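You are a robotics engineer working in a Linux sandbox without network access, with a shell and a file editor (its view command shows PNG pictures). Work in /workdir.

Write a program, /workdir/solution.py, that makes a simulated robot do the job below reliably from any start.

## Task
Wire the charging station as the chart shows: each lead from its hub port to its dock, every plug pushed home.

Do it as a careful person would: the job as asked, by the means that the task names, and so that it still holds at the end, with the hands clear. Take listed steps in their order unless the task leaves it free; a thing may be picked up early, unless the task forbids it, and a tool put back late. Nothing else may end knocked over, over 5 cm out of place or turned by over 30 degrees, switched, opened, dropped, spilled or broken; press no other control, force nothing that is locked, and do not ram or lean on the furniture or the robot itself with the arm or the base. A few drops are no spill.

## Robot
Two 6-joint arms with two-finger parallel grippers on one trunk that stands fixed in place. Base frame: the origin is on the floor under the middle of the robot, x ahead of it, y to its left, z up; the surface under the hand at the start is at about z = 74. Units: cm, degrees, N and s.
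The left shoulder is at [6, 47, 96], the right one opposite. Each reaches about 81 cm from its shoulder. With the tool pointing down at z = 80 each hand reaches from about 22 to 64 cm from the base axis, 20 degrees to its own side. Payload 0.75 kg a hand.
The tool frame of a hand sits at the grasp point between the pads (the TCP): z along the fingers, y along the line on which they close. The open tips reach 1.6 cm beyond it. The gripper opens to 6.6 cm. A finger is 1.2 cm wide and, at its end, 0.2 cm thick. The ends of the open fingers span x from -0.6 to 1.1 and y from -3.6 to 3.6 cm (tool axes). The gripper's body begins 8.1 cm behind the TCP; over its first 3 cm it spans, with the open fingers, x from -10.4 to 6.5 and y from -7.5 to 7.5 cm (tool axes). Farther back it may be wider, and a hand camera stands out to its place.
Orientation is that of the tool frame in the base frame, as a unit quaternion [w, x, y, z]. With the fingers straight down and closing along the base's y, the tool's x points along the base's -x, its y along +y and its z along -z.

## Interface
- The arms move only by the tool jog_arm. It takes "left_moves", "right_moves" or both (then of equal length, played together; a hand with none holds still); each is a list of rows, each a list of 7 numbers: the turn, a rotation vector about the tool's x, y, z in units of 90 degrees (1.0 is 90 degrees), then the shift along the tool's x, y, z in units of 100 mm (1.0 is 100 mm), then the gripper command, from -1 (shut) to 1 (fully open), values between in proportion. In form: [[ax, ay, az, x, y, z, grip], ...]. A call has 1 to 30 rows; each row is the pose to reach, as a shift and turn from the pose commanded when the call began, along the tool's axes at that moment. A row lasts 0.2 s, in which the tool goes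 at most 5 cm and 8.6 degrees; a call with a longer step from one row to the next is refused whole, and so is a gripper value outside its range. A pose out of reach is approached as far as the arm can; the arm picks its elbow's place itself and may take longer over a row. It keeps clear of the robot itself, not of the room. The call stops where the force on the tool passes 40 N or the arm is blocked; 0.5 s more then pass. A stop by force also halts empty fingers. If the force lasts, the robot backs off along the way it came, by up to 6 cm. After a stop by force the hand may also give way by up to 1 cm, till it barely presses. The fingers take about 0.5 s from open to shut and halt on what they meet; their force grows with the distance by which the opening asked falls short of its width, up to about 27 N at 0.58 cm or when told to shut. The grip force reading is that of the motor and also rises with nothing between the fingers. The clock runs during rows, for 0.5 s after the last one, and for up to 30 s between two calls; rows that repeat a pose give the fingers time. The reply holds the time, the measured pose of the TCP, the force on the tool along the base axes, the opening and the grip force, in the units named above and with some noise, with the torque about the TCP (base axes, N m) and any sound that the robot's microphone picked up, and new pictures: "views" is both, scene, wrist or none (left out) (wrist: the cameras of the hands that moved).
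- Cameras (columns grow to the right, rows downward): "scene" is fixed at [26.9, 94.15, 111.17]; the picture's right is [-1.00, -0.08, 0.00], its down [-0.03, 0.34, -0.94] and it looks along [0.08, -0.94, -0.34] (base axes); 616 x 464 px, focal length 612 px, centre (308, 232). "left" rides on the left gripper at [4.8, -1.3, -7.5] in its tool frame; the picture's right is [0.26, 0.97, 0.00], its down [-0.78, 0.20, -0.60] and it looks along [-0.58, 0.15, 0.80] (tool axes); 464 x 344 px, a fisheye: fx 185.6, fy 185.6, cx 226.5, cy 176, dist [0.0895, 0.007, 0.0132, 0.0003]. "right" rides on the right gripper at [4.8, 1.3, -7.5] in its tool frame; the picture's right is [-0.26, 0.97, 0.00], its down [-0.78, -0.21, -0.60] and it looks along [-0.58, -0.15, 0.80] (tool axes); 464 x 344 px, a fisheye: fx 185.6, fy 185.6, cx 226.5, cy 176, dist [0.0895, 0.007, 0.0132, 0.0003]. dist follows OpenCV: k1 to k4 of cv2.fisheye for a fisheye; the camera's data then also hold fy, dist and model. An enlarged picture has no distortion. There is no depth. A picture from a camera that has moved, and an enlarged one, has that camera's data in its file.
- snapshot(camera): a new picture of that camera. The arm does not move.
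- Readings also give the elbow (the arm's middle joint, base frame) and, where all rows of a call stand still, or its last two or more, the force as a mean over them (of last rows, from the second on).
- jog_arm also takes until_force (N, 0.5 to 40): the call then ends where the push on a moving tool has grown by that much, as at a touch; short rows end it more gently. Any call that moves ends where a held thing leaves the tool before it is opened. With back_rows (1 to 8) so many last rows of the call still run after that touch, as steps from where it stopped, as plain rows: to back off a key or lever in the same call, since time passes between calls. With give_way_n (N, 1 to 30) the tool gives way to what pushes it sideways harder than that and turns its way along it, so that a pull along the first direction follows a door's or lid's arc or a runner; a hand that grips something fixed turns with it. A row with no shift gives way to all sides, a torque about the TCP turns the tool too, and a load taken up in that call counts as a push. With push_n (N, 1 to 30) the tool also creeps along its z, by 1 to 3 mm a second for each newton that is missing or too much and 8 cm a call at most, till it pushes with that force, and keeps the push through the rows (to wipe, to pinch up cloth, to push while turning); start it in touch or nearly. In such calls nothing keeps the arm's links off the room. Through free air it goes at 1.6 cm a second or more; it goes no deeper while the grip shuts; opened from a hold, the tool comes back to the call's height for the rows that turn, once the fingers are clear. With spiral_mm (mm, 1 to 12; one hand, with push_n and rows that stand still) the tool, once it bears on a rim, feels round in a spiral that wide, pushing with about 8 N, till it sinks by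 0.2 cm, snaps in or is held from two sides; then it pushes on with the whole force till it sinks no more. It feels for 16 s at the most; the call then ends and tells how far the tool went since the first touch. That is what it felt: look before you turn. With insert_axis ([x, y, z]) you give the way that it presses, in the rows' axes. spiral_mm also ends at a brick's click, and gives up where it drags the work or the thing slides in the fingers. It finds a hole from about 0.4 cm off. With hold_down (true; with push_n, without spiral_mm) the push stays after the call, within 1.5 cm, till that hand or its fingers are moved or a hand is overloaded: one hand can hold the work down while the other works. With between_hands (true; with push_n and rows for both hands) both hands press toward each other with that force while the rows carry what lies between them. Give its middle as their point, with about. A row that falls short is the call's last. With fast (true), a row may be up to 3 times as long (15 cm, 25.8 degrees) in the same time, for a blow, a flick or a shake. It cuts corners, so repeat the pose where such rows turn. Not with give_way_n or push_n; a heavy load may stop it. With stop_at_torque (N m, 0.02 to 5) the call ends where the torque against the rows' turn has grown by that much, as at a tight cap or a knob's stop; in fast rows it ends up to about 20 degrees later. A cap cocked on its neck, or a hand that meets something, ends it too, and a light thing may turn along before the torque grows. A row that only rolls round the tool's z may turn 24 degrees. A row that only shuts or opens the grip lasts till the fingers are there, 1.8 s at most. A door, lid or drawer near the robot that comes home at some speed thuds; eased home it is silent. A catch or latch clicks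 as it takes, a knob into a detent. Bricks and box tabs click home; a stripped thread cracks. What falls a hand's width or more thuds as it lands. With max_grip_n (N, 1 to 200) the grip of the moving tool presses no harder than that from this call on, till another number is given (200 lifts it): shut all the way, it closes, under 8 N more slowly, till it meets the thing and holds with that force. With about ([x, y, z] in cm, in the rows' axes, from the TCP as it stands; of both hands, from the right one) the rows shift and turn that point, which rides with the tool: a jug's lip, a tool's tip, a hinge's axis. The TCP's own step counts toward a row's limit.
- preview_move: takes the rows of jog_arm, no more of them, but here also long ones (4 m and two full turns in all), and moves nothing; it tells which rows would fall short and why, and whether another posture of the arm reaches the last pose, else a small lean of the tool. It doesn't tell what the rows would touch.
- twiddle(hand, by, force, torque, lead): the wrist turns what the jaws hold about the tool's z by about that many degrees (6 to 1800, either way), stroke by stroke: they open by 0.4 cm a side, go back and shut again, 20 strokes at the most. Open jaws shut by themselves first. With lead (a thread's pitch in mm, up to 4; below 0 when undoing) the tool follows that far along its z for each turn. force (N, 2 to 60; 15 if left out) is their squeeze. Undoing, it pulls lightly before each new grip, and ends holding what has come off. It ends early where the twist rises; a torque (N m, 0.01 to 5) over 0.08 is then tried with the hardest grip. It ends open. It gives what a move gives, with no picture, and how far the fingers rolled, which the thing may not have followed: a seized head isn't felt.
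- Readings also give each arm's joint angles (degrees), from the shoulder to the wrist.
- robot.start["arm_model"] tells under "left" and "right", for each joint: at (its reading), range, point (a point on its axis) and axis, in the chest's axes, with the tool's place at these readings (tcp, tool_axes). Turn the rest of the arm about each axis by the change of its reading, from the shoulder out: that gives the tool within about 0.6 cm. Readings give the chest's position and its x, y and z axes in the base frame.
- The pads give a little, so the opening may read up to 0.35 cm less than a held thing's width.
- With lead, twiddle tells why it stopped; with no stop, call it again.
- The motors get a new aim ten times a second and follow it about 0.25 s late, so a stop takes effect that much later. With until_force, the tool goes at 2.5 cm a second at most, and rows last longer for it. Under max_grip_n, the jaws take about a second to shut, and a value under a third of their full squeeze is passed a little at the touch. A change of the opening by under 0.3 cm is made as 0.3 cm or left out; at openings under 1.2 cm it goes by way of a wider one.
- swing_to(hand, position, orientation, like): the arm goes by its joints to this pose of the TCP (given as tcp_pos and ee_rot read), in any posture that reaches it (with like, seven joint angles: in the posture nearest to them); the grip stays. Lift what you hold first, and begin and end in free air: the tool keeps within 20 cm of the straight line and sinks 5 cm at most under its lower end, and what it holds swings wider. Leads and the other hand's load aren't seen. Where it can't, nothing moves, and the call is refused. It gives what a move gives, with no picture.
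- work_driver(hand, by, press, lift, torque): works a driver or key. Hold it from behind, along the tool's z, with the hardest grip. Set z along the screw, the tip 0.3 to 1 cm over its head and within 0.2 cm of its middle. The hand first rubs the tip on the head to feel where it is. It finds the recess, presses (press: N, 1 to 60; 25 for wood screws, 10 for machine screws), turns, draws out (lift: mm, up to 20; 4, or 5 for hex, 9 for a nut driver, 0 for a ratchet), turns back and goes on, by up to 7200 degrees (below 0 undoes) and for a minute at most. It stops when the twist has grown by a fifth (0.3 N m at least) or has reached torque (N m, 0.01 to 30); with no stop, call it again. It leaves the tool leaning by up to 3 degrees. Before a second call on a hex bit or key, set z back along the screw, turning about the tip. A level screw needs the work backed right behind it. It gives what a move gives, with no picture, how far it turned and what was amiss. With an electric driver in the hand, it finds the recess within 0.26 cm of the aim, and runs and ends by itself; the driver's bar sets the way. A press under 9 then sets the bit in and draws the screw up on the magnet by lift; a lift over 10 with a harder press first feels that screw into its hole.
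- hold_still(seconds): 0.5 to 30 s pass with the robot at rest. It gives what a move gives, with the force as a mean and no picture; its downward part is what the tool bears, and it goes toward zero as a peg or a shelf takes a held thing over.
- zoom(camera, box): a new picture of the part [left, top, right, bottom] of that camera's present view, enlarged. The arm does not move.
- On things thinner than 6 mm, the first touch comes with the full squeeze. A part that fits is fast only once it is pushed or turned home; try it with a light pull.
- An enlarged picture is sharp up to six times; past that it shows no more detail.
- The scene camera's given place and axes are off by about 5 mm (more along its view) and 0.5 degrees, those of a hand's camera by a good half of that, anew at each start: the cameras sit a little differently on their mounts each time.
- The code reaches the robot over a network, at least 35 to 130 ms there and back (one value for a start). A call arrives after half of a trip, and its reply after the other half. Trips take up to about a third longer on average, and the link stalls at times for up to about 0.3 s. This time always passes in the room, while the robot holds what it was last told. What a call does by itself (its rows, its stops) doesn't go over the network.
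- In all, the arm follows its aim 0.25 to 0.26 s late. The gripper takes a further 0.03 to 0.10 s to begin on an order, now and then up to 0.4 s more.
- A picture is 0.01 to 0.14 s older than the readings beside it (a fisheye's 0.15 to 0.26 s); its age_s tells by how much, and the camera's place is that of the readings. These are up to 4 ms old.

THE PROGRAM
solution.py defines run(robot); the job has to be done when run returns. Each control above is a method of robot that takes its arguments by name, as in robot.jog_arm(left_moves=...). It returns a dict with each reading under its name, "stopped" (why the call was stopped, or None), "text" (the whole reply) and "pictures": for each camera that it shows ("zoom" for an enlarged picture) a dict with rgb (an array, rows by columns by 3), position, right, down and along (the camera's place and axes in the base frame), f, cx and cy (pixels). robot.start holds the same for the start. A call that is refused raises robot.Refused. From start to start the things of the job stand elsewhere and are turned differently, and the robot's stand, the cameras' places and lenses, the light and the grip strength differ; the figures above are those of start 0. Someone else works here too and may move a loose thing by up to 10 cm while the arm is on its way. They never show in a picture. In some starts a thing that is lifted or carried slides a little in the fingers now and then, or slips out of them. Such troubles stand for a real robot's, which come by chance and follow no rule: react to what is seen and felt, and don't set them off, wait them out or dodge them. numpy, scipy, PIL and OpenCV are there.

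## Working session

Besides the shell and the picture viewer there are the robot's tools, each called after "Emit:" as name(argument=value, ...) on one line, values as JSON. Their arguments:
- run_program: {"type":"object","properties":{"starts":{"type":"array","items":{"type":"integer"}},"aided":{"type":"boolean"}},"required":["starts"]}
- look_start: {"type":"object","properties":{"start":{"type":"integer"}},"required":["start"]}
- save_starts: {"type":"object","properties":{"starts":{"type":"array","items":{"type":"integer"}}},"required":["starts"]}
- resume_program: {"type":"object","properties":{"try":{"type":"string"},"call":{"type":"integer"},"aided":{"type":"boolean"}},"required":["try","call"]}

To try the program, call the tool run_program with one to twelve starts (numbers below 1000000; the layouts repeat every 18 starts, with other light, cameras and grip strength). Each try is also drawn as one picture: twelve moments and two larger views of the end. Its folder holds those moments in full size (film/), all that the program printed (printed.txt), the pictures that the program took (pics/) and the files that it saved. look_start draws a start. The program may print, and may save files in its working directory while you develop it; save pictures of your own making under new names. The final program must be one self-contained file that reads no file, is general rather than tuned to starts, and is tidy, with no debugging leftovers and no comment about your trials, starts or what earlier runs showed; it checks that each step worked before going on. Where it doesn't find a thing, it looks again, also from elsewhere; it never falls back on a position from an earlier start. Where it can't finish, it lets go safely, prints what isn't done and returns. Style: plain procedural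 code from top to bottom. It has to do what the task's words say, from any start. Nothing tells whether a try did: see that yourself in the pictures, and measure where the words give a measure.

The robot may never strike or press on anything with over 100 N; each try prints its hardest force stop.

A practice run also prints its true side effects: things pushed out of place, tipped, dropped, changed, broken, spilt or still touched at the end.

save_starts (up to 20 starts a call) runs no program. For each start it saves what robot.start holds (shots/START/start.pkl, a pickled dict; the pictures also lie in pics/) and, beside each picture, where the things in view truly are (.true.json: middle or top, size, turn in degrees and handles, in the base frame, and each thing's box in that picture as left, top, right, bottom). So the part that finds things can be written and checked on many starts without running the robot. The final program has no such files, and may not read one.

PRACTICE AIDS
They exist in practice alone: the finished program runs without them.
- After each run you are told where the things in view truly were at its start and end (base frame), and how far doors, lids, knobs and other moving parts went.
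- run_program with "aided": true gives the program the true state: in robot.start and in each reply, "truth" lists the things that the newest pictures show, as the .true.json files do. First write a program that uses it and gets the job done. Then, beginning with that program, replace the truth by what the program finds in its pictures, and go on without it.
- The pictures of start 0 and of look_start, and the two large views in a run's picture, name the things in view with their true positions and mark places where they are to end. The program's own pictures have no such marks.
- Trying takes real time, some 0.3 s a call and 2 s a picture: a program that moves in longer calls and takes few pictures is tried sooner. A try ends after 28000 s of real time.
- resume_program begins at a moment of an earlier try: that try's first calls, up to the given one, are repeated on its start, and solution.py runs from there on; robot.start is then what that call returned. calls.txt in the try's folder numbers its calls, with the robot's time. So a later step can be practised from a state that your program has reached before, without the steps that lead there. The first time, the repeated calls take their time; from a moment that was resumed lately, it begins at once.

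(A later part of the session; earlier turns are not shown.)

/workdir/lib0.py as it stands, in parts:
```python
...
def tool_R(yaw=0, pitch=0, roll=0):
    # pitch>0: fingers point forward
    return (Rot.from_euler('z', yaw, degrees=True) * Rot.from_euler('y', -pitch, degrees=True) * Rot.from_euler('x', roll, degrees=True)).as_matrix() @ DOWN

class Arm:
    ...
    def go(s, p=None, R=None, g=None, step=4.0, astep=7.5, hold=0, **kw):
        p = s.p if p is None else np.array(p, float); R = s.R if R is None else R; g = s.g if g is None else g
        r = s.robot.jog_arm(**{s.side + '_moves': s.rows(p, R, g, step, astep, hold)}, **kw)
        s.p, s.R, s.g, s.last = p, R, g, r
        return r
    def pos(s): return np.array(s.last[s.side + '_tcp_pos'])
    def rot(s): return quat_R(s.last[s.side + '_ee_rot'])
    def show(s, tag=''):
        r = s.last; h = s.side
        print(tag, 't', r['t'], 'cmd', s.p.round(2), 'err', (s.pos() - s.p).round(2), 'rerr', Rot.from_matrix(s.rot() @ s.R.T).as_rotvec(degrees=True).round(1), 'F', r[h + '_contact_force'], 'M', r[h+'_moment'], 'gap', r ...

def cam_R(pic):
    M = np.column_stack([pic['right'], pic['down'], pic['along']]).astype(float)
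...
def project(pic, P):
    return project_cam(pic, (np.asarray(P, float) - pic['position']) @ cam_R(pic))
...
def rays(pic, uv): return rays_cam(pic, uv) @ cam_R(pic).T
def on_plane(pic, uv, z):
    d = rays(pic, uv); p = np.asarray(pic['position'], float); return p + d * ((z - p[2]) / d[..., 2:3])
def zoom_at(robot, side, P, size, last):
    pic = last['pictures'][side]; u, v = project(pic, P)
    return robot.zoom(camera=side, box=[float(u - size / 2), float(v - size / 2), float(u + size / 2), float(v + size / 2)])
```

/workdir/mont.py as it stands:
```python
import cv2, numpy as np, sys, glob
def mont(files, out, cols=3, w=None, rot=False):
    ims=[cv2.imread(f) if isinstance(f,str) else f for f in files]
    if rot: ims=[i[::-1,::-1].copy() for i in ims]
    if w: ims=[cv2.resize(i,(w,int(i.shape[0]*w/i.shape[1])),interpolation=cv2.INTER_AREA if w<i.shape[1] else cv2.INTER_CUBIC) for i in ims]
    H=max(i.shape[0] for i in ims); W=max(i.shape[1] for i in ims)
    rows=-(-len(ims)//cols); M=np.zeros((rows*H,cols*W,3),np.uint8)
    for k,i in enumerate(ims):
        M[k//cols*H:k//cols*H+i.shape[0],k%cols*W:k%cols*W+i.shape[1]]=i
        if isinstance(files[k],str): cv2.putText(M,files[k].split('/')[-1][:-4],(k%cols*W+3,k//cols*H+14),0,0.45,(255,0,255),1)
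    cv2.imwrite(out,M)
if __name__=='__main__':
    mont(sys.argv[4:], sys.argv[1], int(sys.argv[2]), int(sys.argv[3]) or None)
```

View /workdir/v/a.png

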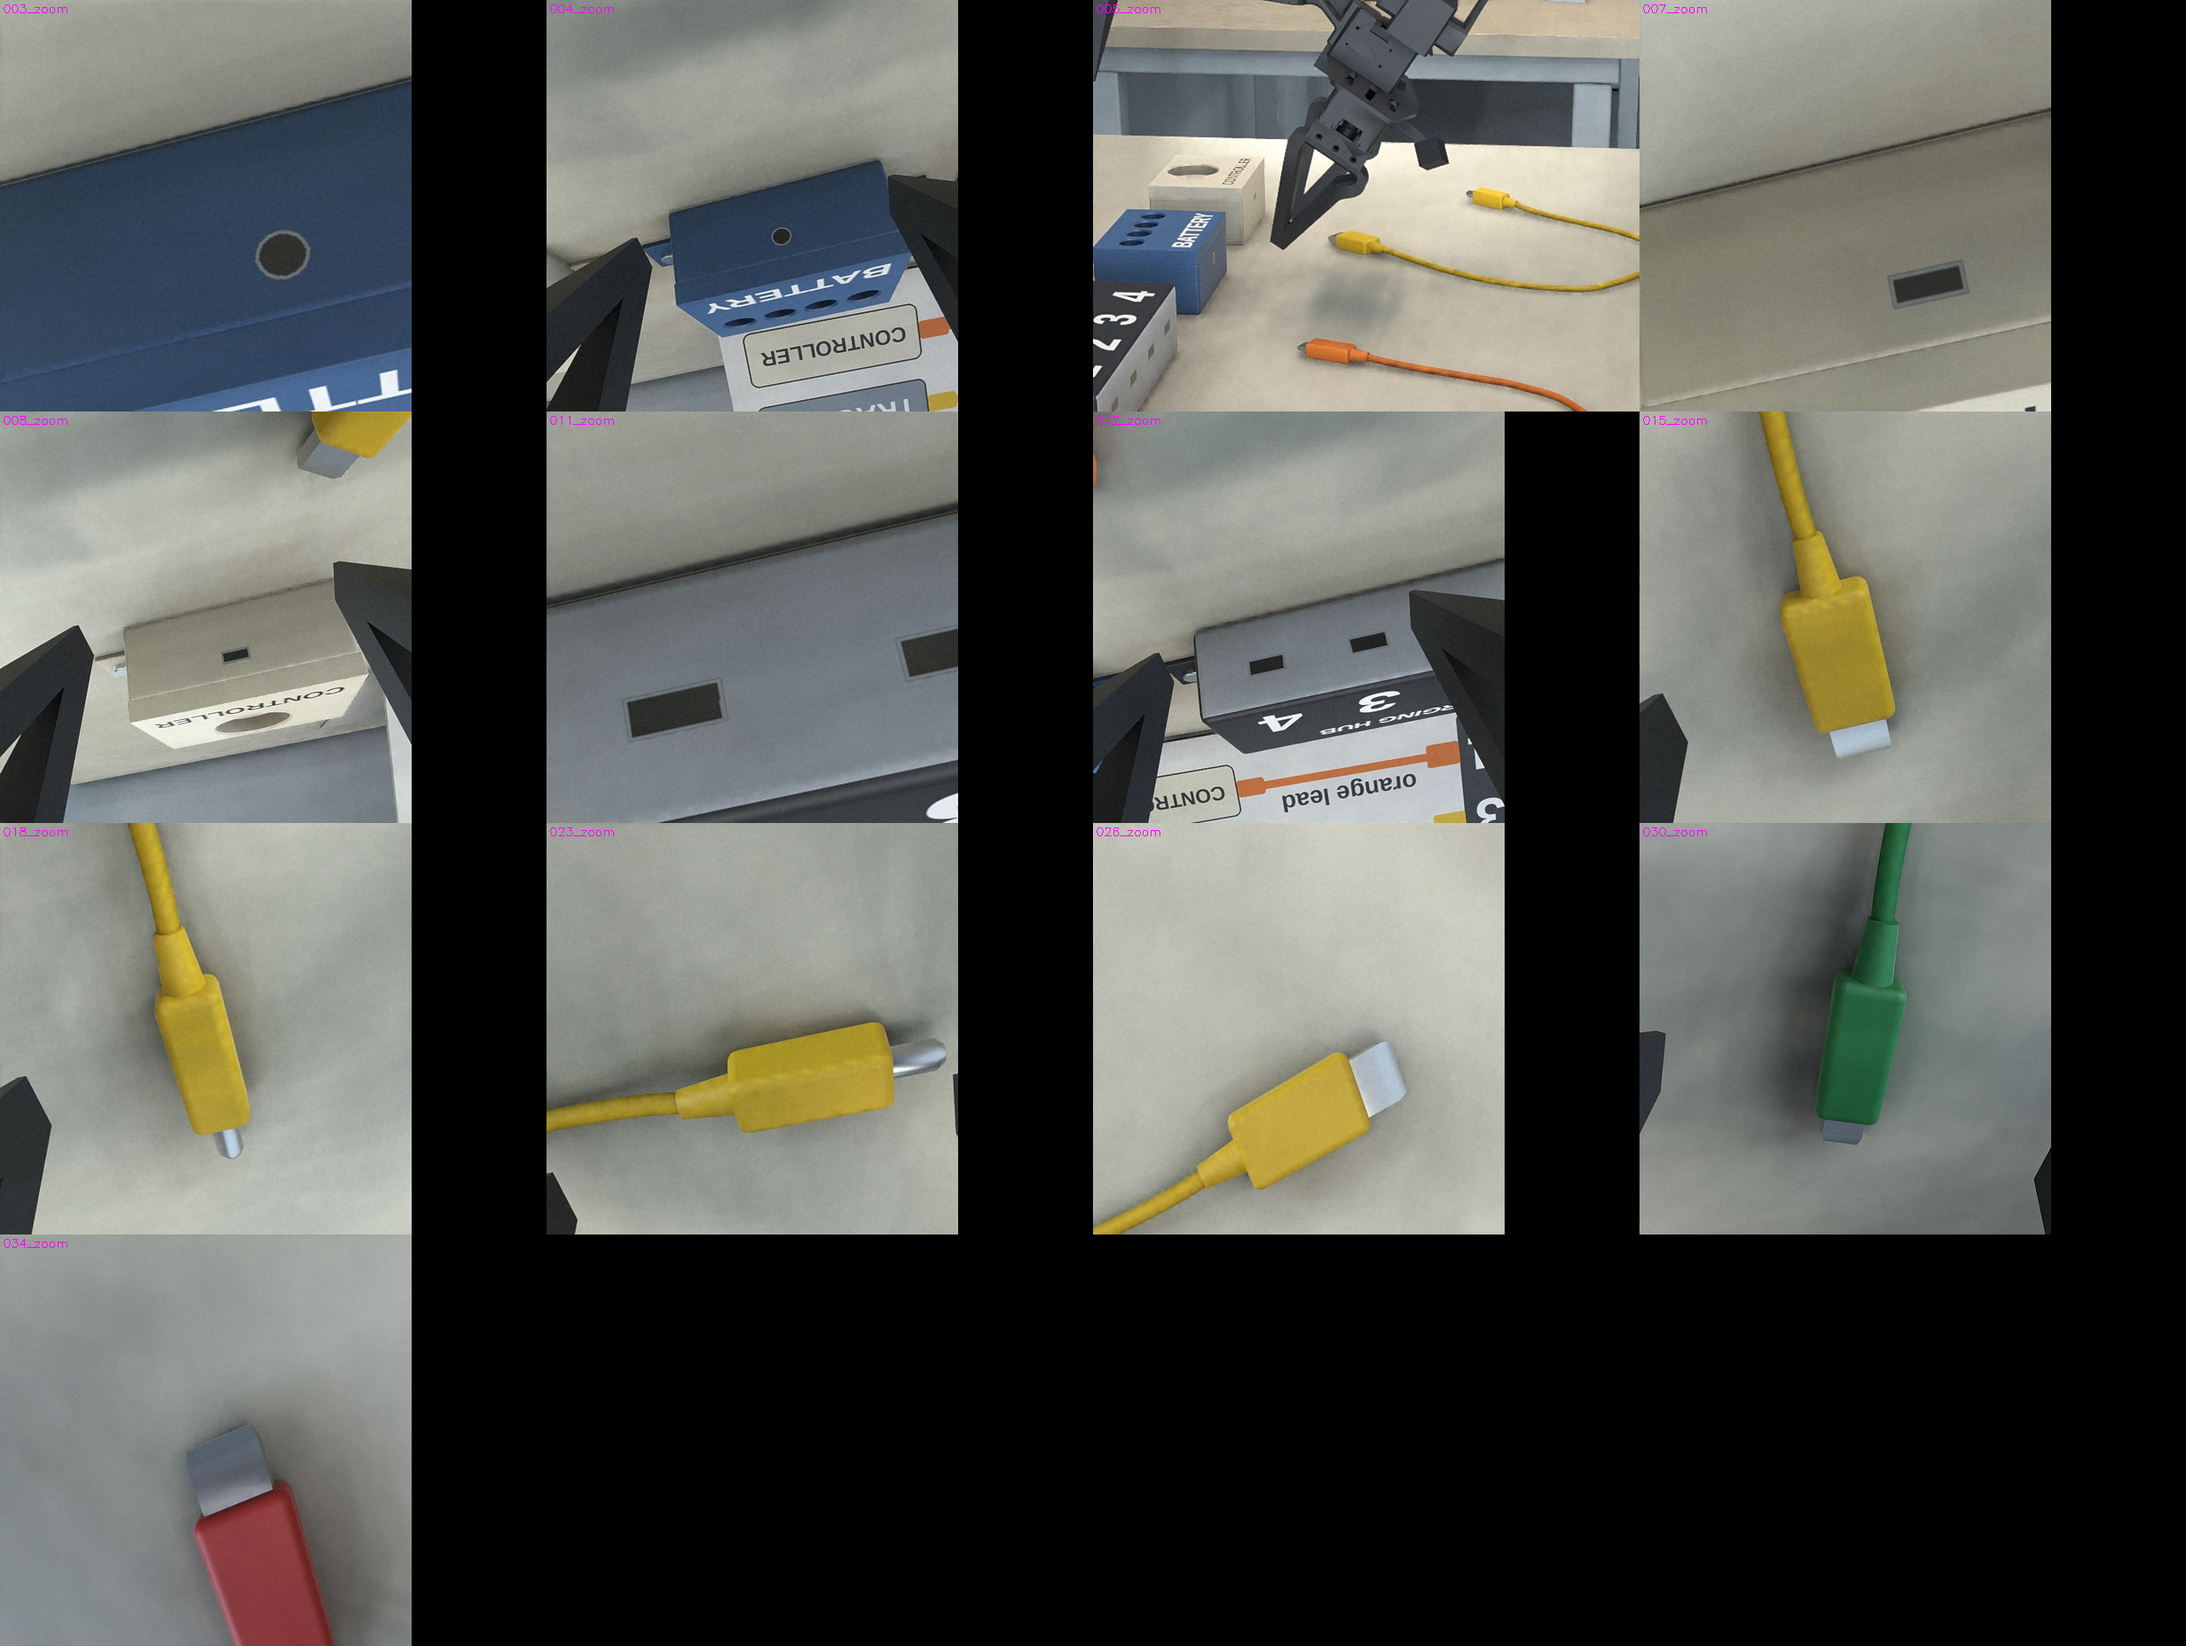

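```bash
cd /workdir
cat > plugfit0.py <<'EOF'
from lib0 import *
from scipy.optimize import least_squares
from scipy.ndimage import map_coordinates, gaussian_filter
HUES = dict(red=356., orange=22., yellow=48., green=142.)
def balanced(pic):
    im = pic['rgb'].astype(np.float32)
    px = im[::4, ::4].reshape(-1, 3); mx = px.max(1); mn = px.min(1)
    ok = (mx > 70) & (mx < 250) & (mx - mn < 0.3 * mx)
    m = np.median(px[ok] / px[ok].mean(1, keepdims=True), 0) if ok.sum() > 100 else np.ones(3)
    return im / m.astype(np.float32)
def colour_mask(im, colour):
    hsv = cv2.cvtColor(cv2.GaussianBlur(im, (0, 0), 0.8) / 255, cv2.COLOR_RGB2HSV)
    d = {c: np.abs((hsv[..., 0] - h + 180) % 360 - 180) for c, h in HUES.items()}
    best = np.min(list(d.values()), 0)
    return (d[colour] <= best) & (best < 35) & (hsv[..., 1] > 0.33) & (hsv[..., 2] > 0.12)
AX = dict(red=(1, -.7, -.3), orange=(1, -.3, -.7), yellow=(.6, .4, -1), green=(-.8, 1, -.2))
def outline(pic, colour):
    im = balanced(pic); m = colour_mask(im, colour).astype(np.uint8)
    m = cv2.morphologyEx(m, cv2.MORPH_CLOSE, np.ones((3, 3), np.uint8))
    c = gaussian_filter(im @ np.array(AX[colour], np.float32), 0.7)
    g = gaussian_filter(m.astype(np.float32), 2.0); gy, gx = np.gradient(g)
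    cs = [k[:, 0] for k in cv2.findContours(m, cv2.RETR_LIST, cv2.CHAIN_APPROX_NONE)[0] if len(k) > 40]
    P = np.vstack(cs)[::2]; H, W = m.shape
    P = P[(P.min(1) > 5) & (P[:, 0] < W - 6) & (P[:, 1] < H - 6)]
    N = -np.stack([gx[P[:, 1], P[:, 0]], gy[P[:, 1], P[:, 0]]], 1); N /= np.linalg.norm(N, axis=1, keepdims=True) + 1e-9
    s = np.arange(-4, 4.01, 0.25); Q = P[:, None] + s[None, :, None] * N[:, None]
    v = map_coordinates(c, [Q[..., 1], Q[..., 0]], order=1); d = np.maximum(-(v[:, 4:] - v[:, :-4]), 0); sm = s[2:-2]
    w = np.maximum(d - 0.6 * d.max(1, keepdims=True), 0) + 1e-9
    off = (w * sm).sum(1) / w.sum(1)
    out = map_coordinates(im.mean(2), [Q[:, -1, 1], Q[:, -1, 0]], order=1)
    return P + off[:, None] * N, N, out
EDG = [(i, i ^ b) for i in range(8) for b in (1, 2, 4) if i < i ^ b]
def seg_dist(o, D, A, B):
    # distances of rays (o, D[n]) to segments A[m]-B[m]
    a = A - o; e = B - A
    ad = D @ a.T; ed = D @ e.T
    ee = (e * e).sum(1) - ed * ed; ae = (a * e).sum(1) - ad * ed; aa = (a * a).sum(1) - ad * ad
    t = np.clip(-ae / (ee + 1e-12), 0, 1)
    return np.sqrt(np.maximum(aa + 2 * t * ae + t * t * ee, 0)), t
def plug_dist(o, D, dims):
    Lb, w, h, r, Lr, r0, r1 = dims
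    lo = np.array([-Lb + r, -w / 2 + r, -h / 2 + r]); hi = np.array([-r, w / 2 - r, h / 2 - r])
    C = np.array([[hi[k] if i >> k & 1 else lo[k] for k in range(3)] for i in range(8)])
    d, _ = seg_dist(o, D, C[[e[0] for e in EDG]], C[[e[1] for e in EDG]]); d = d.min(1)
    t0 = (lo - o) / D; t1 = (hi - o) / D
    inside = np.minimum(t0, t1).max(1) < np.maximum(t0, t1).min(1)
    body = np.where(inside, -d, d) - r
    dc, t = seg_dist(o, D, np.array([[-Lb, 0, 0.]]), np.array([[-Lb - Lr, 0, 0.]]))
    cone = dc[:, 0] - (r0 + (r1 - r0) * t[:, 0])
    return body, cone, t[:, 0]
EOF
cat > t1.py <<'EOF'
from plugfit0 import *
log=pickle.load(open('runs/003_start0/log.pkl','rb'))
Z=[l['pictures']['zoom'] for l in log if 'zoom' in l['pictures']]
S=dict(wide=([(7,'yellow',(41.5,-25.1),-35),(10,'yellow',(41.5,-25.1),-35)],[2.7,1.7,1.0,.15,1.0,.4,.3]),
 barrel=([(8,'yellow',(32.9,-37.4),-35),(9,'yellow',(32.9,-37.4),-35)],[2.8,1.2,1.2,.15,1.0,.4,.3]),
 slim=([(11,'green',(42.4,24),-22)],[2.6,1.3,.9,.15,1.0,.4,.3]))
vis=[]
for name,(views,dims) in S.items():
    data=[];x0=[]
    for k,col,c,yaw in views:
        pic=Z[k];P,N,out=outline(pic,col); D=rays(pic,P)
        m=cv2.distanceTransform(colour_mask(balanced(pic),col).astype(np.uint8),cv2.DIST_L2,3); v,u=np.argwhere(m>0.8*m.max()).mean(0)
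        c=on_plane(pic,[u,v],74.5)
        R0=Rot.from_euler('z',yaw,degrees=True).as_matrix(); p0=c+R0[:,0]*dims[0]/2
        data.append((pic,P,D,R0,p0)); x0+=[0]*6
    def res(x,free,full=False):
        dd=np.array(dims)+np.r_[x[-5],0,0,x[-4],0,x[-3],x[-2]]*free; o=[]
        for i,(pic,P,D,R0,p0) in enumerate(data):
            y=x[6*i:6*i+6]; R=Rot.from_rotvec(y[:3]).as_matrix()@R0; p=p0+y[3:]
            b,c,t=plug_dist((pic['position']-p)@R,D@R,dd)
            r=np.minimum(b,c); r=np.where((t>0.93)&(c<b),0,r); o.append(r)
        if full: return o,dd
        return np.concatenate(o+[x[:-5]*np.tile([.05,.05,0,.001,.001,.001],len(data)),x[-5:]*.001])
    x=np.array(x0+[0]*5,float)
    for sc,free in [(0.2,0),(0.05,0),(0.03,1),(0.01,1)]:
        x=least_squares(res,x,loss='cauchy',f_scale=sc,args=(free,)).x
    o,dd=res(x,1,True); print(name,dd.round(3))
    for i,(pic,P,D,R0,p0) in enumerate(data):
        print('  rot',np.degrees(x[6*i:6*i+3]).round(1),'p',(p0+x[6*i+3:6*i+6]).round(2),'med',np.median(np.abs(o[i][o[i]!=0])).round(4))
        im=pic['rgb'][...,::-1].copy()
        for q,r in zip(P,o[i]): cv2.circle(im,tuple(int(round(a)) for a in q),1,(0,0,0) if r==0 else (255,0,0) if abs(r)<0.015 else (0,0,255),-1)
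        vis.append(im)
from mont import mont; mont(vis,'v/a.png',5,360)
EOF
python3 t1.py
```

```text
wide [2.764 1.7   1.    0.215 1.    0.376 0.267]
  rot [-5.6 -1.  -1.7] p [ 42.82 -26.44  74.65] med 0.0023
  rot [-11.9  -0.6  -2.2] p [ 42.57 -27.49  74.91] med 0.0029
barrel [2.9   1.2   1.2   0.214 1.    0.39  0.281]
  rot [-2.2  2.7 -1.5] p [ 34.32 -38.7   74.24] med 0.0011
  rot [-3.2 -1.  -1.5] p [ 34.35 -39.4   74.87] med 0.0009
slim [2.812 1.3   0.9   0.195 1.    0.379 0.271]
  rot [-1.3  1.   5.2] p [44.04 23.82 74.17] med 0.0017
```

View /workdir/v/a.png

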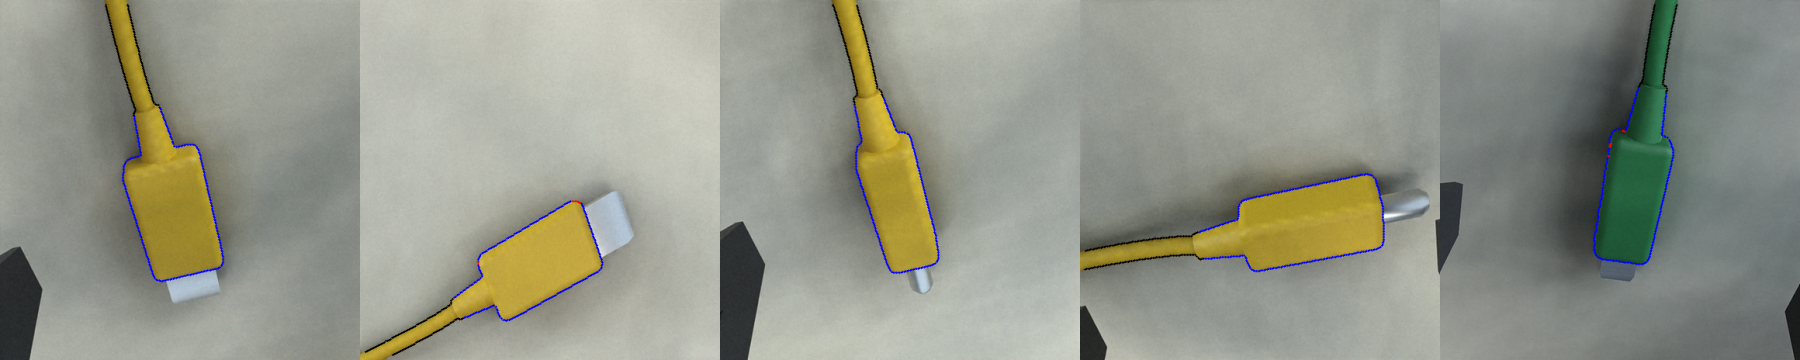

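```bash
cd /workdir; cat >> plugfit0.py <<'EOF'
DIMS = dict(wide=[2.8, 1.7, 1.0, .2, 1.0, .38, .27], barrel=[2.9, 1.2, 1.2, .21, 1.0, .38, .27], slim=[2.8, 1.3, .9, .2, 1.0, .38, .27])
def fit_plug(pic, colour, kind, p0, R0, prior=(.3, .3, .01), scales=(0.2, 0.05, 0.015), vis=None):
    P, N, out = outline(pic, colour); D = rays(pic, P)
    def res(x, full=False):
        R = R0 @ Rot.from_rotvec(x[:3]).as_matrix(); p = p0 + x[3:]
        b, c, t = plug_dist((pic['position'] - p) @ R, D @ R, DIMS[kind])
        r = np.where((t > 0.93) & (c < b), 0, np.minimum(b, c))
        return (r, p, R) if full else np.r_[r, x[:3] * prior, x[3:] * .001]
    x = np.zeros(6)
    for sc in scales: x = least_squares(res, x, loss='cauchy', f_scale=sc).x
    r, p, R = res(x, True)
    if vis:
        im = pic['rgb'][..., ::-1].copy()
        for q, e in zip(P, r): cv2.circle(im, tuple(int(round(a)) for a in q), 1, (0, 0, 0) if e == 0 else (255, 0, 0) if abs(e) < 0.015 else (0, 0, 255), -1)
        cv2.imwrite(vis, im)
    return p, R, np.sum((np.abs(r) < 0.015) & (r != 0))
def init_plug(pic, col, kind, yaw):
    m = cv2.distanceTransform(colour_mask(balanced(pic), col).astype(np.uint8), cv2.DIST_L2, 3); v, u = np.argwhere(m > 0.8 * m.max()).mean(0)
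    R0 = Rot.from_euler('z', yaw, degrees=True).as_matrix()
    return on_plane(pic, [u, v], 74.5) + R0[:, 0] * DIMS[kind][0] / 2, R0
def eul(R): return Rot.from_matrix(R).as_euler('ZYX', degrees=True).round(1)
EOF
(cat lib0.py; tail -n +2 plugfit0.py) > solution.py; cat >> solution.py <<'EOF'

def run(robot):
    L = Arm(robot, 'left'); A = Arm(robot, 'right')
    log = []
    def Z(arm, P, size):
        z = zoom_at(robot, arm.side, P, size, arm.last); log.append(z); return z['pictures']['zoom']
    def SZ(P, size):
        u,v = project(robot.start['pictures']['scene'], P); log.append(robot.zoom(camera='scene', box=[u-size/2,v-size/2,u+size/2,v+size/2]))
    def settle(p, R, g=None, n=3, **kw):
        for i in range(n):
            e = p - A.pos(); 
            if i and np.linalg.norm(e) < 0.08: break
            A.go(p if i == 0 else A.p + e, R, g, hold=2, views='wrist' if i == n-1 and 0 else 'none'); A.show('  settle')
    def snap():
        r = robot.snapshot(camera='right'); log.append(r); A.last['pictures'] = r['pictures']
    A.go([41.5,-25.1,90], tool_R(-35,30), views='none')
    r = A.go([41.5,-25.1,79], tool_R(-35,30), hold=2, views='wrist'); A.show(); log.append(r)
    pic = Z(A,[41.5,-25.1,74.5],130)
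    p, R, n = fit_plug(pic, 'yellow', 'wide', *init_plug(pic, 'yellow', 'wide', -35), vis='f1.png'); print(p, eul(R), n)
    Rt = R @ tool_R(0, 30)
    tip = p - 1.5 * R[:, 0] - 0.1 * R[:, 2]
    tcp = tip - 1.6 * Rt[:, 2]
    settle(tcp + [0, 0, 1.5], Rt, 0.0); snap()
    pic = Z(A, p - 1.4 * R[:, 0], 150)
    p, R, n = fit_plug(pic, 'yellow', 'wide', p, R, vis='f2.png'); print(p, eul(R), n)
    Rt = R @ tool_R(0, 30)
    tip = p - 1.5 * R[:, 0] - 0.1 * R[:, 2]
    tcp = tip - 1.6 * Rt[:, 2]
    settle(tcp, Rt, 0.0); snap()
    pic = Z(A, p - 1.4 * R[:, 0], 150)
    SZ(p, 60)
    A.go(g=-1, hold=3, views='none'); A.show('closed')
    pic = Z(A, p - 1.4 * R[:, 0], 150) if 0 else None
    r = A.go(A.p + [0, 0, 4], hold=2, views='wrist'); A.show('lifted'); log.append(r)
    c = A.pos() + 1.6 * A.rot()[:, 2]
    pic = Z(A, c, 150)
    SZ(c, 60)
    r = A.go([43, 3.5, 79], tool_R(0,30), hold=2, views='wrist'); A.show('at hub'); log.append(r)
    r = A.go([45.3, 3.5, 77.7], tool_R(0,30), hold=2, views='wrist'); A.show('at hub'); log.append(r)
    c = A.pos() + 1.6 * A.rot()[:, 2]
    pic = Z(A, c + [1,0,0], 150)
    SZ(c, 60)
    pickle.dump(log, open('log.pkl', 'wb'))
EOF
```

```text
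(no output)
```

Emit:
run_program(starts=[0])

```text
start 0: the program ran to its end; ended at 18 s after 21 calls; force stops 0; side effects: charge lead yellow a is still touched; picture: runs/004_start0/film.png
truly, at the start (base frame, cm): green lead middle [28.8, 21.4, 74.2]; green wide plug middle [36.9, 10.1, 74.5], turned -112.0 degrees; green slim plug middle [42.4, 24.0, 74.5], turned -112.0 degrees; red lead middle [26.5, 39.2, 74.2]; red wide plug middle [37.7, 31.0, 74.5], turned -94.0 degrees; red barrel plug middle [38.7, 46.0, 74.6], turned -94.0 degrees; yellow lead middle [27.6, -24.5, 74.2]; yellow wide plug middle [41.5, -25.1, 74.5], turned -125.0 degrees; yellow barrel plug middle [32.9, -37.4, 74.6], turned -125.0 degrees; orange lead middle [31.8, 7.6, 74.3]; orange wide plug middle [45.4, 10.8, 74.5], turned -110.0 degrees; orange slim plug middle [40.3, -3.3, 74.5], turned -110.0 degrees; wiring chart middle [73.1, -0.9, 87.3], turned -96.0 degrees
truly, at the end (base frame, cm): green lead middle [28.8, 21.4, 74.2]; green wide plug middle [36.9, 10.1, 74.5], turned -112.0 degrees; green slim plug middle [42.4, 24.0, 74.5], turned -112.0 degrees; red lead middle [26.5, 39.2, 74.2]; red wide plug middle [37.7, 31.0, 74.5], turned -94.0 degrees; red barrel plug middle [38.7, 46.0, 74.6], turned -94.0 degrees; yellow lead middle [33.3, -11.0, 74.7]; yellow wide plug middle [45.5, 3.7, 76.6], turned -87.0 degrees; yellow barrel plug middle [33.7, -32.4, 74.6], turned -171.0 degrees; orange lead middle [31.8, 7.6, 74.3]; orange wide plug middle [45.4, 10.8, 74.5], turned -110.0 degrees; orange slim plug middle [40.3, -3.3, 74.5], turned -110.0 degrees; wiring chart middle [73.1, -0.9, 87.3], turned -96.0 degrees
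 t 3.7 cmd [ 41.5 -25.1  79. ] err [0.25 0.27 0.45] rerr [ 0.8 -0.3 -0.2] F [-0.6, 1.3, 1.5] M [-0.03, 0.04, -0.04] gap 6.6 0.2 None
[ 43.97003097 -26.29844486  75.1735537 ] [-37.4  -3.   -0. ] 185
  settle t 5.2 cmd [ 42.09 -24.86  77.84] err [-0.13 -0.03  0.04] rerr [0.7 0.2 0.1] F [-1.2, -1.6, 0.5] M [0.09, 0.02, 0.02] gap 3.3 0.0 None
  settle t 6.5 cmd [ 42.22 -24.84  77.8 ] err [-0.19  0.03  0.08] rerr [0.7 0.2 0.1] F [-2.0, -2.4, 0.1] M [0.09, 0.02, 0.0] gap 3.3 0.1 None
  settle t 7.7 cmd [ 42.29 -24.89  77.76] err [-0.23  0.11  0.1 ] rerr [0.8 0.2 0.1] F [-1.6, -2.5, 0.9] M [0.03, 0.03, -0.01] gap 3.3 0.1 None
[ 43.98074272 -26.18416512  75.26437916] [-37.2  -3.4   0.4] 171
  settle t 9.3 cmd [ 42.09 -24.76  76.41] err [-0.1  -0.1   0.17] rerr [ 0.   0.1 -0.5] F [-0.7, -1.3, 1.8] M [-0.06, 0.01, -0.01] gap 3.3 0.0 None
  settle t 10.5 cmd [ 42.18 -24.65  76.24] err [-0.09 -0.1   0.18] rerr [ 0.   0.2 -0.3] F [-1.1, -1.7, 1.3] M [-0.01, 0.04, -0.05] gap 3.3 0.0 None
closed t 12.5 cmd [ 42.18 -24.65  76.24] err [-0.01  0.05  0.18] rerr [ 0.3  0.1 -0.1] F [-0.9, -0.9, 2.6] M [-0.08, 0.04, -0.07] gap 1.59 27.0 None
lifted t 13.8 cmd [ 42.18 -24.65  80.24] err [ 0.02  0.15 -0.5 ] rerr [0.4 0.2 0.2] F [1.8, 2.1, -2.8] M [0.06, -0.02, 0.06] gap 1.59 27.1 None
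at hub t 16.6 cmd [43.   3.5 79. ] err [ 0.08 -0.1   0.15] rerr [ 0.1 -0.1 -0.2] F [-2.1, -5.5, 0.5] M [0.09, -0.03, 0.05] gap 1.59 27.1 None
at hub t 17.9 cmd [45.3  3.5 77.7] err [ 0.23 -0.16  0.32] rerr [ 0.1 -0.1 -0.4] F [-3.4, -5.4, 0.6] M [0.04, -0.03, 0.05] gap 1.59 26.8 None
```

```bash
cd /workdir; ls runs/004_start0/pics/*.png; python3 mont.py v/a.png 4 464 $(ls runs/004_start0/pics/*.png | tail -n 10 | grep -v 020_right)
```

```text
runs/004_start0/pics/000_left.png
runs/004_start0/pics/000_right.png
runs/004_start0/pics/000_scene.png
runs/004_start0/pics/002_right.png
runs/004_start0/pics/003_zoom.png
runs/004_start0/pics/008_right.png
runs/004_start0/pics/009_zoom.png
runs/004_start0/pics/013_right.png
runs/004_start0/pics/014_zoom.png
runs/004_start0/pics/015_zoom.png
runs/004_start0/pics/017_right.png
runs/004_start0/pics/018_zoom.png
runs/004_start0/pics/019_zoom.png
runs/004_start0/pics/020_right.png
runs/004_start0/pics/022_right.png
runs/004_start0/pics/023_zoom.png
runs/004_start0/pics/024_zoom.png
```

View /workdir/v/a.png

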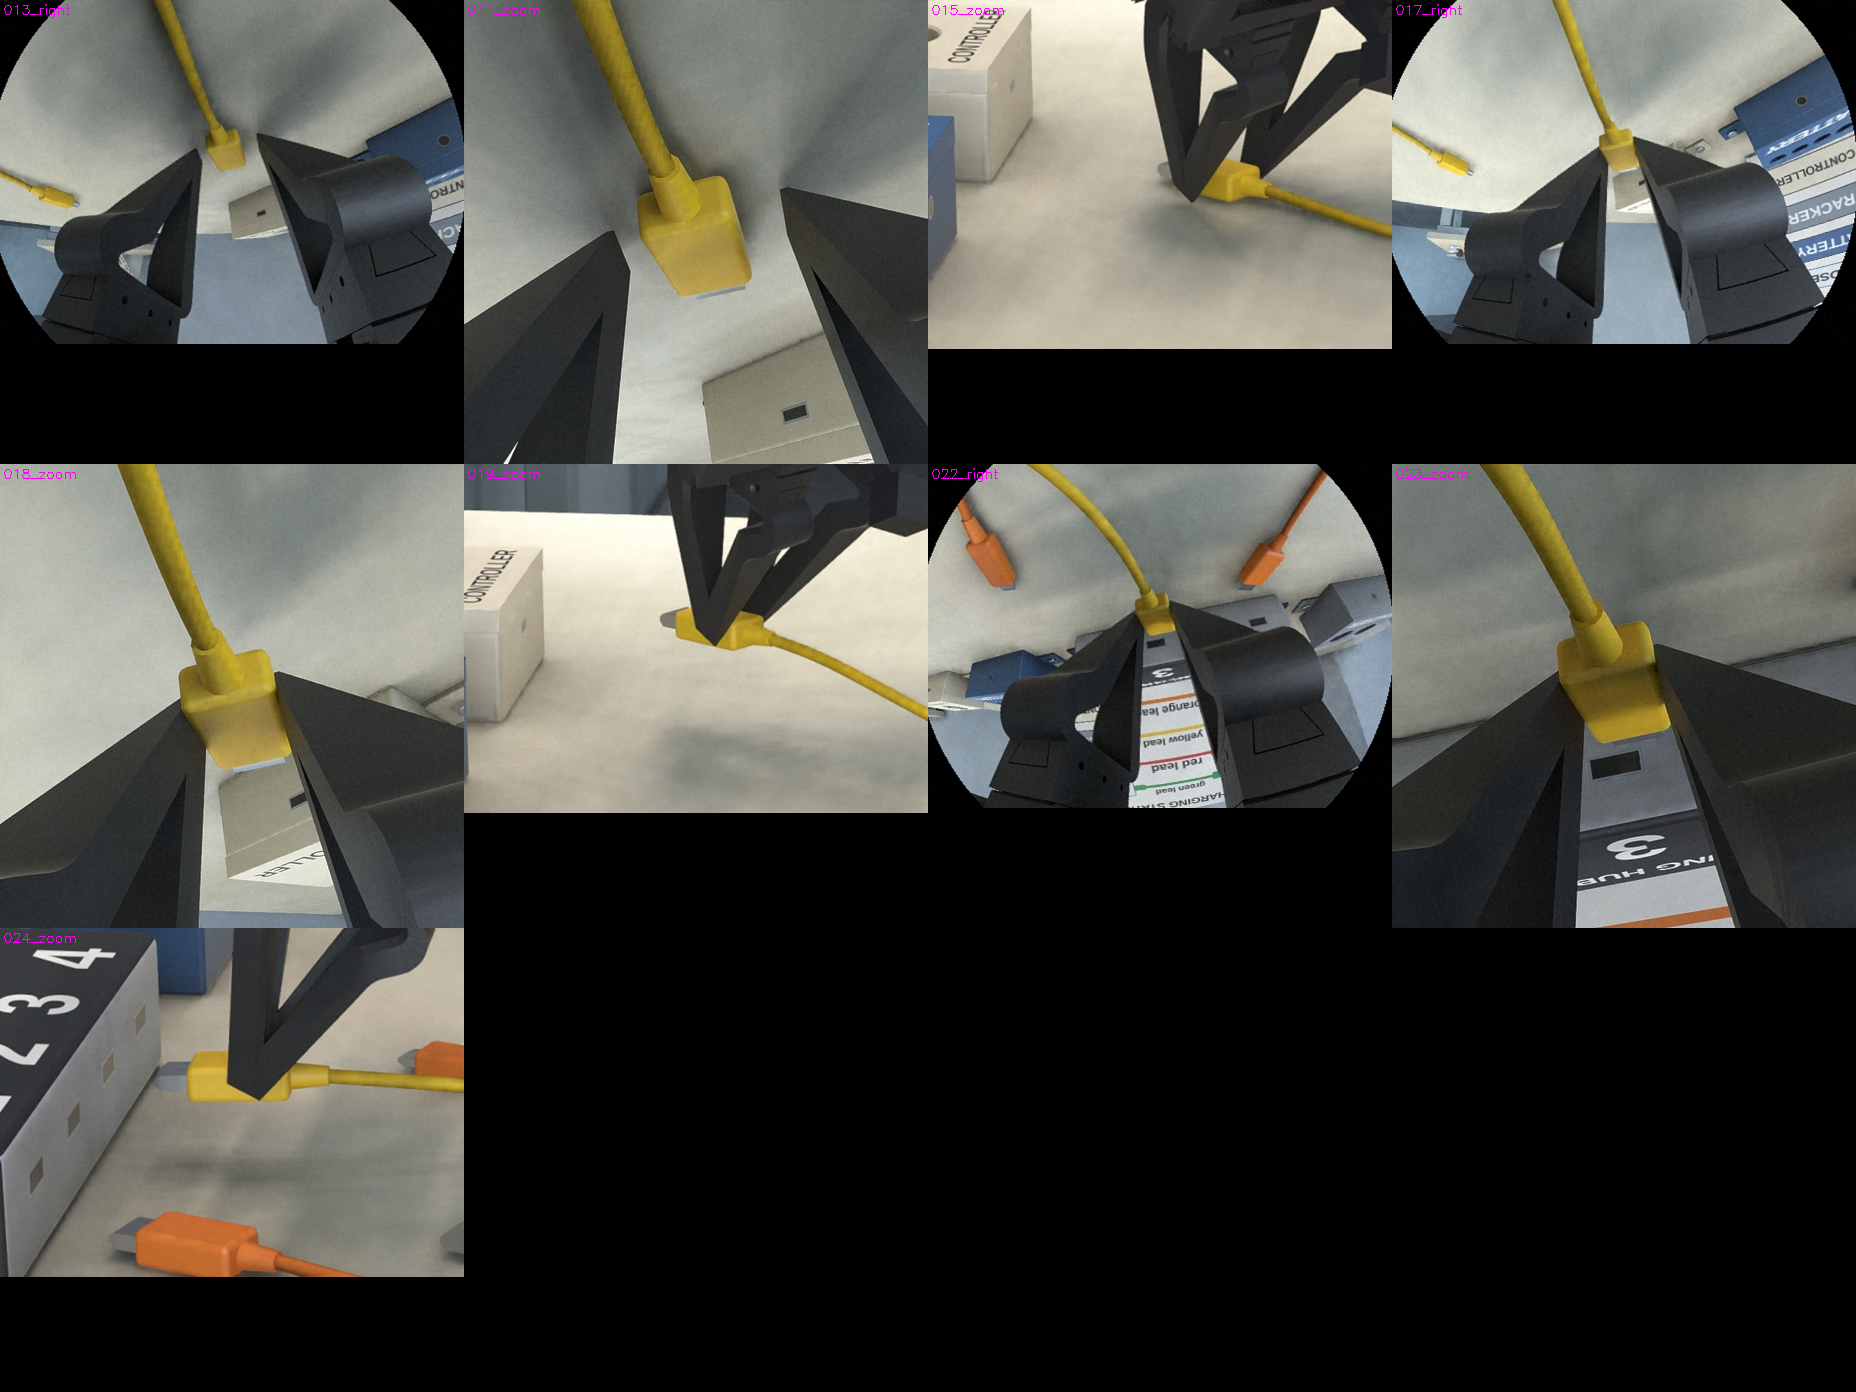

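```bash
cd /workdir; (cat lib0.py; tail -n +2 plugfit0.py) > solution.py; cat >> solution.py <<'EOF'

def run(robot):
    L = Arm(robot, 'left'); A = Arm(robot, 'right')
    log = []
    def look(arm, name, p, R, P, size):
        r = arm.go(p, R, hold=2, views='wrist'); arm.show(name)
        z = zoom_at(robot, arm.side, P, size, r); log.append((name, r, z))
    for arm, name, x, y, s in [(A,'C',49.5,-30.2,1),(A,'B',49.8,-15.5,1),(A,'hub',49.3,5,1.4),(L,'H',48.6,39.8,1),(L,'T',48.6,24.8,1),(L,'hub',49.3,5,1.4)]:
        if arm is L and name == 'H': A.go([35,-30,100], tool_R(), views='none')
        sg = 1 if arm is L else -1
        P = [x+2,y,77]
        arm.go([x-6,y,94], tool_R(0,35), views='none')
        look(arm, name, [x-1,y+sg*2,87], tool_R(0,35), P, 135*s)
        look(arm, name, [x-3,y+sg*1,83], tool_R(0,45), P, 135*s)
        look(arm, name, [x+1,y+sg*4,87], tool_R(-sg*35,35), P, 135*s)
        look(arm, name, [x-2,y+sg*1,93], tool_R(0,35), P, 110*s)
        if name != 'hub':
            look(arm, name, [x+1,y-sg*2,87], tool_R(sg*35,35), P, 135*s)
    pickle.dump(log, open('log.pkl', 'wb'))
EOF
```

```text
(no output)
```

Emit:
run_program(starts=[0])

```text
start 0: the program crashed; ended at 9 s after 9 calls; force stops 0; side effects: none; picture: runs/005_start0/film.png
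truly, at the start (base frame, cm): green lead middle [28.8, 21.4, 74.2]; green wide plug middle [36.9, 10.1, 74.5], turned -112.0 degrees; green slim plug middle [42.4, 24.0, 74.5], turned -112.0 degrees; red lead middle [26.5, 39.2, 74.2]; red wide plug middle [37.7, 31.0, 74.5], turned -94.0 degrees; red barrel plug middle [38.7, 46.0, 74.6], turned -94.0 degrees; yellow lead middle [27.6, -24.5, 74.2]; yellow wide plug middle [41.5, -25.1, 74.5], turned -125.0 degrees; yellow barrel plug middle [32.9, -37.4, 74.6], turned -125.0 degrees; orange lead middle [31.8, 7.6, 74.3]; orange wide plug middle [45.4, 10.8, 74.5], turned -110.0 degrees; orange slim plug middle [40.3, -3.3, 74.5], turned -110.0 degrees; wiring chart middle [73.1, -0.9, 87.3], turned -96.0 degrees
truly, at the end (base frame, cm): green lead middle [28.8, 21.4, 74.2]; green wide plug middle [36.9, 10.1, 74.5], turned -112.0 degrees; green slim plug middle [42.4, 24.0, 74.5], turned -112.0 degrees; red lead middle [26.5, 39.2, 74.2]; red wide plug middle [37.7, 31.0, 74.5], turned -94.0 degrees; red barrel plug middle [38.7, 46.0, 74.6], turned -94.0 degrees; yellow lead middle [27.6, -24.5, 74.2]; yellow wide plug middle [41.5, -25.1, 74.5], turned -125.0 degrees; yellow barrel plug middle [32.9, -37.4, 74.6], turned -125.0 degrees; orange lead middle [31.8, 7.6, 74.3]; orange wide plug middle [45.4, 10.8, 74.5], turned -110.0 degrees; orange slim plug middle [40.3, -3.3, 74.5], turned -110.0 degrees; wiring chart middle [73.1, -0.9, 87.3], turned -96.0 degrees
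C t 3.6 cmd [ 48.5 -32.2  87. ] err [-0.47  0.01 -0.14] rerr [ 0.6  0.4 -0. ] F [-3.2, -0.2, 1.2] M [-0.01, 0.05, -0.03] gap 6.6 0.2 None
C t 5.3 cmd [ 46.5 -31.2  83. ] err [0.19 0.33 0.48] rerr [ 1.4 -0.2 -0.3] F [1.1, 0.4, 0.5] M [0.06, 0.06, 0.02] gap 6.6 0.0 None
C t 7.5 cmd [ 50.5 -34.2  87. ] err [-0.46  0.25 -0.24] rerr [ 0.8  0.5 -0. ] F [-1.4, -0.3, 0.4] M [-0.08, -0.06, -0.01] gap 6.6 0.2 None
C t 8.8 cmd [ 47.5 -31.2  93. ] err [ 1.62 -1.6  -3.61] rerr [ 0.9  0.7 18.5] F [2.5, 1.6, -1.2] M [0.04, -0.01, -0.04] gap 6.6 0.0 None
Traceback (most recent call last):
  File "solution.py", line 144, in run
    look(arm, name, [x-2,y+sg*1,93], tool_R(0,35), P, 110*s)
    ~~~~^^^^^^^^^^^^^^^^^^^^^^^^^^^^^^^^^^^^^^^^^^^^^^^^^^^^
  File "solution.py", line 135, in look
    z = zoom_at(robot, arm.side, P, size, r); log.append((name, r, z))
  File "solution.py", line 58, in zoom_at
    return robot.zoom(camera=side, box=[float(u - size / 2), float(v - size / 2), float(u + size / 2), float(v + size / 2)])
           ~~~~~~~~~~^^^^^^^^^^^^^^^^^^^^^^^^^^^^^^^^^^^^^^^^^^^^^^^^^^^^^^^^^^^^^^^^^^^^^^^^^^^^^^^^^^^^^^^^^^^^^^^^^^^^^^^
Refused: -0.16543946184715708 is not a number from 0 to 344
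```

```bash
cd /workdir; python3 - <<'EOF'
s=open('lib0.py').read()
s=s.replace("""    pic = last['pictures'][side]; u, v = project(pic, P)
""","""    pic = last['pictures'][side]; u, v = project(pic, P)
    u = np.clip(u, size / 2, 464 - size / 2); v = np.clip(v, size / 2, 344 - size / 2)
""")
s=s.replace("""r['stopped'])
""","""r['stopped'])
        if np.linalg.norm(s.pos() - s.p) > 1.5: print(r['text'])
""")
open('lib0.py','w').write(s)
t=open('solution.py').read()
open('solution.py','w').write(s+''.join(open('plugfit0.py').readlines()[1:])+t[t.index('\ndef run(robot)'):])
EOF
```

```text
(no output)
```

Emit:
run_program(starts=[0])

```text
start 0: the program ran to its end; ended at 65 s after 63 calls; force stops 0; side effects: none; picture: runs/006_start0/film.png
truly, at the start (base frame, cm): green lead middle [28.8, 21.4, 74.2]; green wide plug middle [36.9, 10.1, 74.5], turned -112.0 degrees; green slim plug middle [42.4, 24.0, 74.5], turned -112.0 degrees; red lead middle [26.5, 39.2, 74.2]; red wide plug middle [37.7, 31.0, 74.5], turned -94.0 degrees; red barrel plug middle [38.7, 46.0, 74.6], turned -94.0 degrees; yellow lead middle [27.6, -24.5, 74.2]; yellow wide plug middle [41.5, -25.1, 74.5], turned -125.0 degrees; yellow barrel plug middle [32.9, -37.4, 74.6], turned -125.0 degrees; orange lead middle [31.8, 7.6, 74.3]; orange wide plug middle [45.4, 10.8, 74.5], turned -110.0 degrees; orange slim plug middle [40.3, -3.3, 74.5], turned -110.0 degrees; wiring chart middle [73.1, -0.9, 87.3], turned -96.0 degrees
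truly, at the end (base frame, cm): green lead middle [28.8, 21.4, 74.2]; green wide plug middle [36.9, 10.1, 74.5], turned -112.0 degrees; green slim plug middle [42.4, 24.0, 74.5], turned -112.0 degrees; red lead middle [26.5, 39.2, 74.2]; red wide plug middle [37.7, 31.0, 74.5], turned -94.0 degrees; red barrel plug middle [38.7, 46.0, 74.6], turned -94.0 degrees; yellow lead middle [27.6, -24.5, 74.2]; yellow wide plug middle [41.5, -25.1, 74.5], turned -125.0 degrees; yellow barrel plug middle [32.9, -37.4, 74.6], turned -125.0 degrees; orange lead middle [31.8, 7.6, 74.3]; orange wide plug middle [45.4, 10.8, 74.5], turned -110.0 degrees; orange slim plug middle [40.3, -3.3, 74.5], turned -110.0 degrees; wiring chart middle [73.1, -0.9, 87.3], turned -96.0 degrees
8.0, 75.6]
left_elbow: [20.41, 27.89, 115.11]
right_tcp_pos: [46.69, -46.02, 104.77]
right_ee_rot: [0.023, -0.564, 0.825, 0.034]
right_contact_force: [-1.0, -0.1, 0.0]
right_mean force: [-0.92, -0.06, -0.48]
right_moment: [0.0, -0.03, 0.0]
right_finger_gap: 6.6
right_gripper_force: 0.1
right_joint angles: [-0.9, 9.2, 0.0, 80.8, -175.4, -90.1, 110.3]
right_elbow: [16.7, -47.2, 124.7]
left joints allow a turn about the tool's z of: [250.0, -100.0]
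chest position: [-0.01, 0.0, 96.01]
chest axes: [[1.0, 0.0, 0.0], [0.0, 1.0, 0.0], [0.0, 0.0, 1.0]]
hub t 63.0 cmd [50.3  9.  87. ] err [2.07 1.08 1.59] rerr [ 1.   9.5 -0.1] F [-1.5, 0.4, -1.6] M [-0.04, -0.06, 0.01] gap 6.6 0.0 None
t: 63.0
left_tcp_pos: [52.37, 10.08, 88.59]
left_ee_rot: [0.208, 0.282, 0.931, -0.106]
left_contact_force: [-1.5, 0.4, -1.6]
left_mean force: [-0.11, 0.45, -1.02]
left_moment: [-0.04, -0.06, 0.01]
left_finger_gap: 6.6
left_gripper_force: 0.0
left_joint angles: [37.6, 35.3, 0.0, 75.4, 4.2, 42.6, 1.4]
left_elbow: [23.61, 33.48, 117.02]
right_tcp_pos: [46.7, -46.02, 104.77]
right_ee_rot: [0.023, -0.564, 0.825, 0.034]
right_contact_force: [-1.0, 0.4, 1.0]
right_mean force: [-1.11, 0.17, -0.44]
right_moment: [0.01, -0.08, 0.0]
right_finger_gap: 6.6
right_gripper_force: 0.0
right_joint angles: [-0.9, 9.2, 0.0, 80.7, -175.4, -90.1, 110.3]
right_elbow: [16.7, -47.2, 124.7]
left joints allow a turn about the tool's z of: [170.0, -170.0]
chest position: [-0.01, 0.0, 96.01]
chest axes: [[1.0, 0.0, 0.0], [0.0, 1.0, 0.0], [0.0, 0.0, 1.0]]
hub t 65.1 cmd [47.3  6.  93. ] err [2.98 0.98 3.12] rerr [ 0.5  8.7 -0.1] F [-3.8, 3.7, -0.7] M [-0.05, -0.04, -0.02] gap 6.6 0.1 None
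t: 65.1
left_tcp_pos: [50.28, 6.98, 96.12]
left_ee_rot: [0.228, 0.002, 0.974, 0.004]
left_contact_force: [-3.8, 3.7, -0.7]
left_mean force: [-2.51, 2.96, -0.16]
left_moment: [-0.05, -0.04, -0.02]
left_finger_gap: 6.6
left_gripper_force: 0.1
left_joint angles: [48.6, 39.2, 0.0, 53.6, -20.9, 70.7, 52.4]
left_elbow: [21.61, 29.3, 115.52]
right_tcp_pos: [46.7, -46.02, 104.77]
right_ee_rot: [0.023, -0.564, 0.825, 0.034]
right_contact_force: [-1.1, 0.0, -0.1]
right_mean force: [-0.88, 0.18, -0.11]
right_moment: [0.02, -0.06, 0.01]
right_finger_gap: 6.6
right_gripper_force: 0.0
right_joint angles: [-0.9, 9.2, 0.0, 80.7, -175.4, -90.1, 110.3]
right_elbow: [16.7, -47.2, 124.7]
left joints allow a turn about the tool's z of: [220.0, -120.0]
chest position: [-0.01, 0.0, 96.01]
chest axes: [[1.0, 0.0, 0.0], [0.0, 1.0, 0.0], [0.0, 0.0, 1.0]]
```

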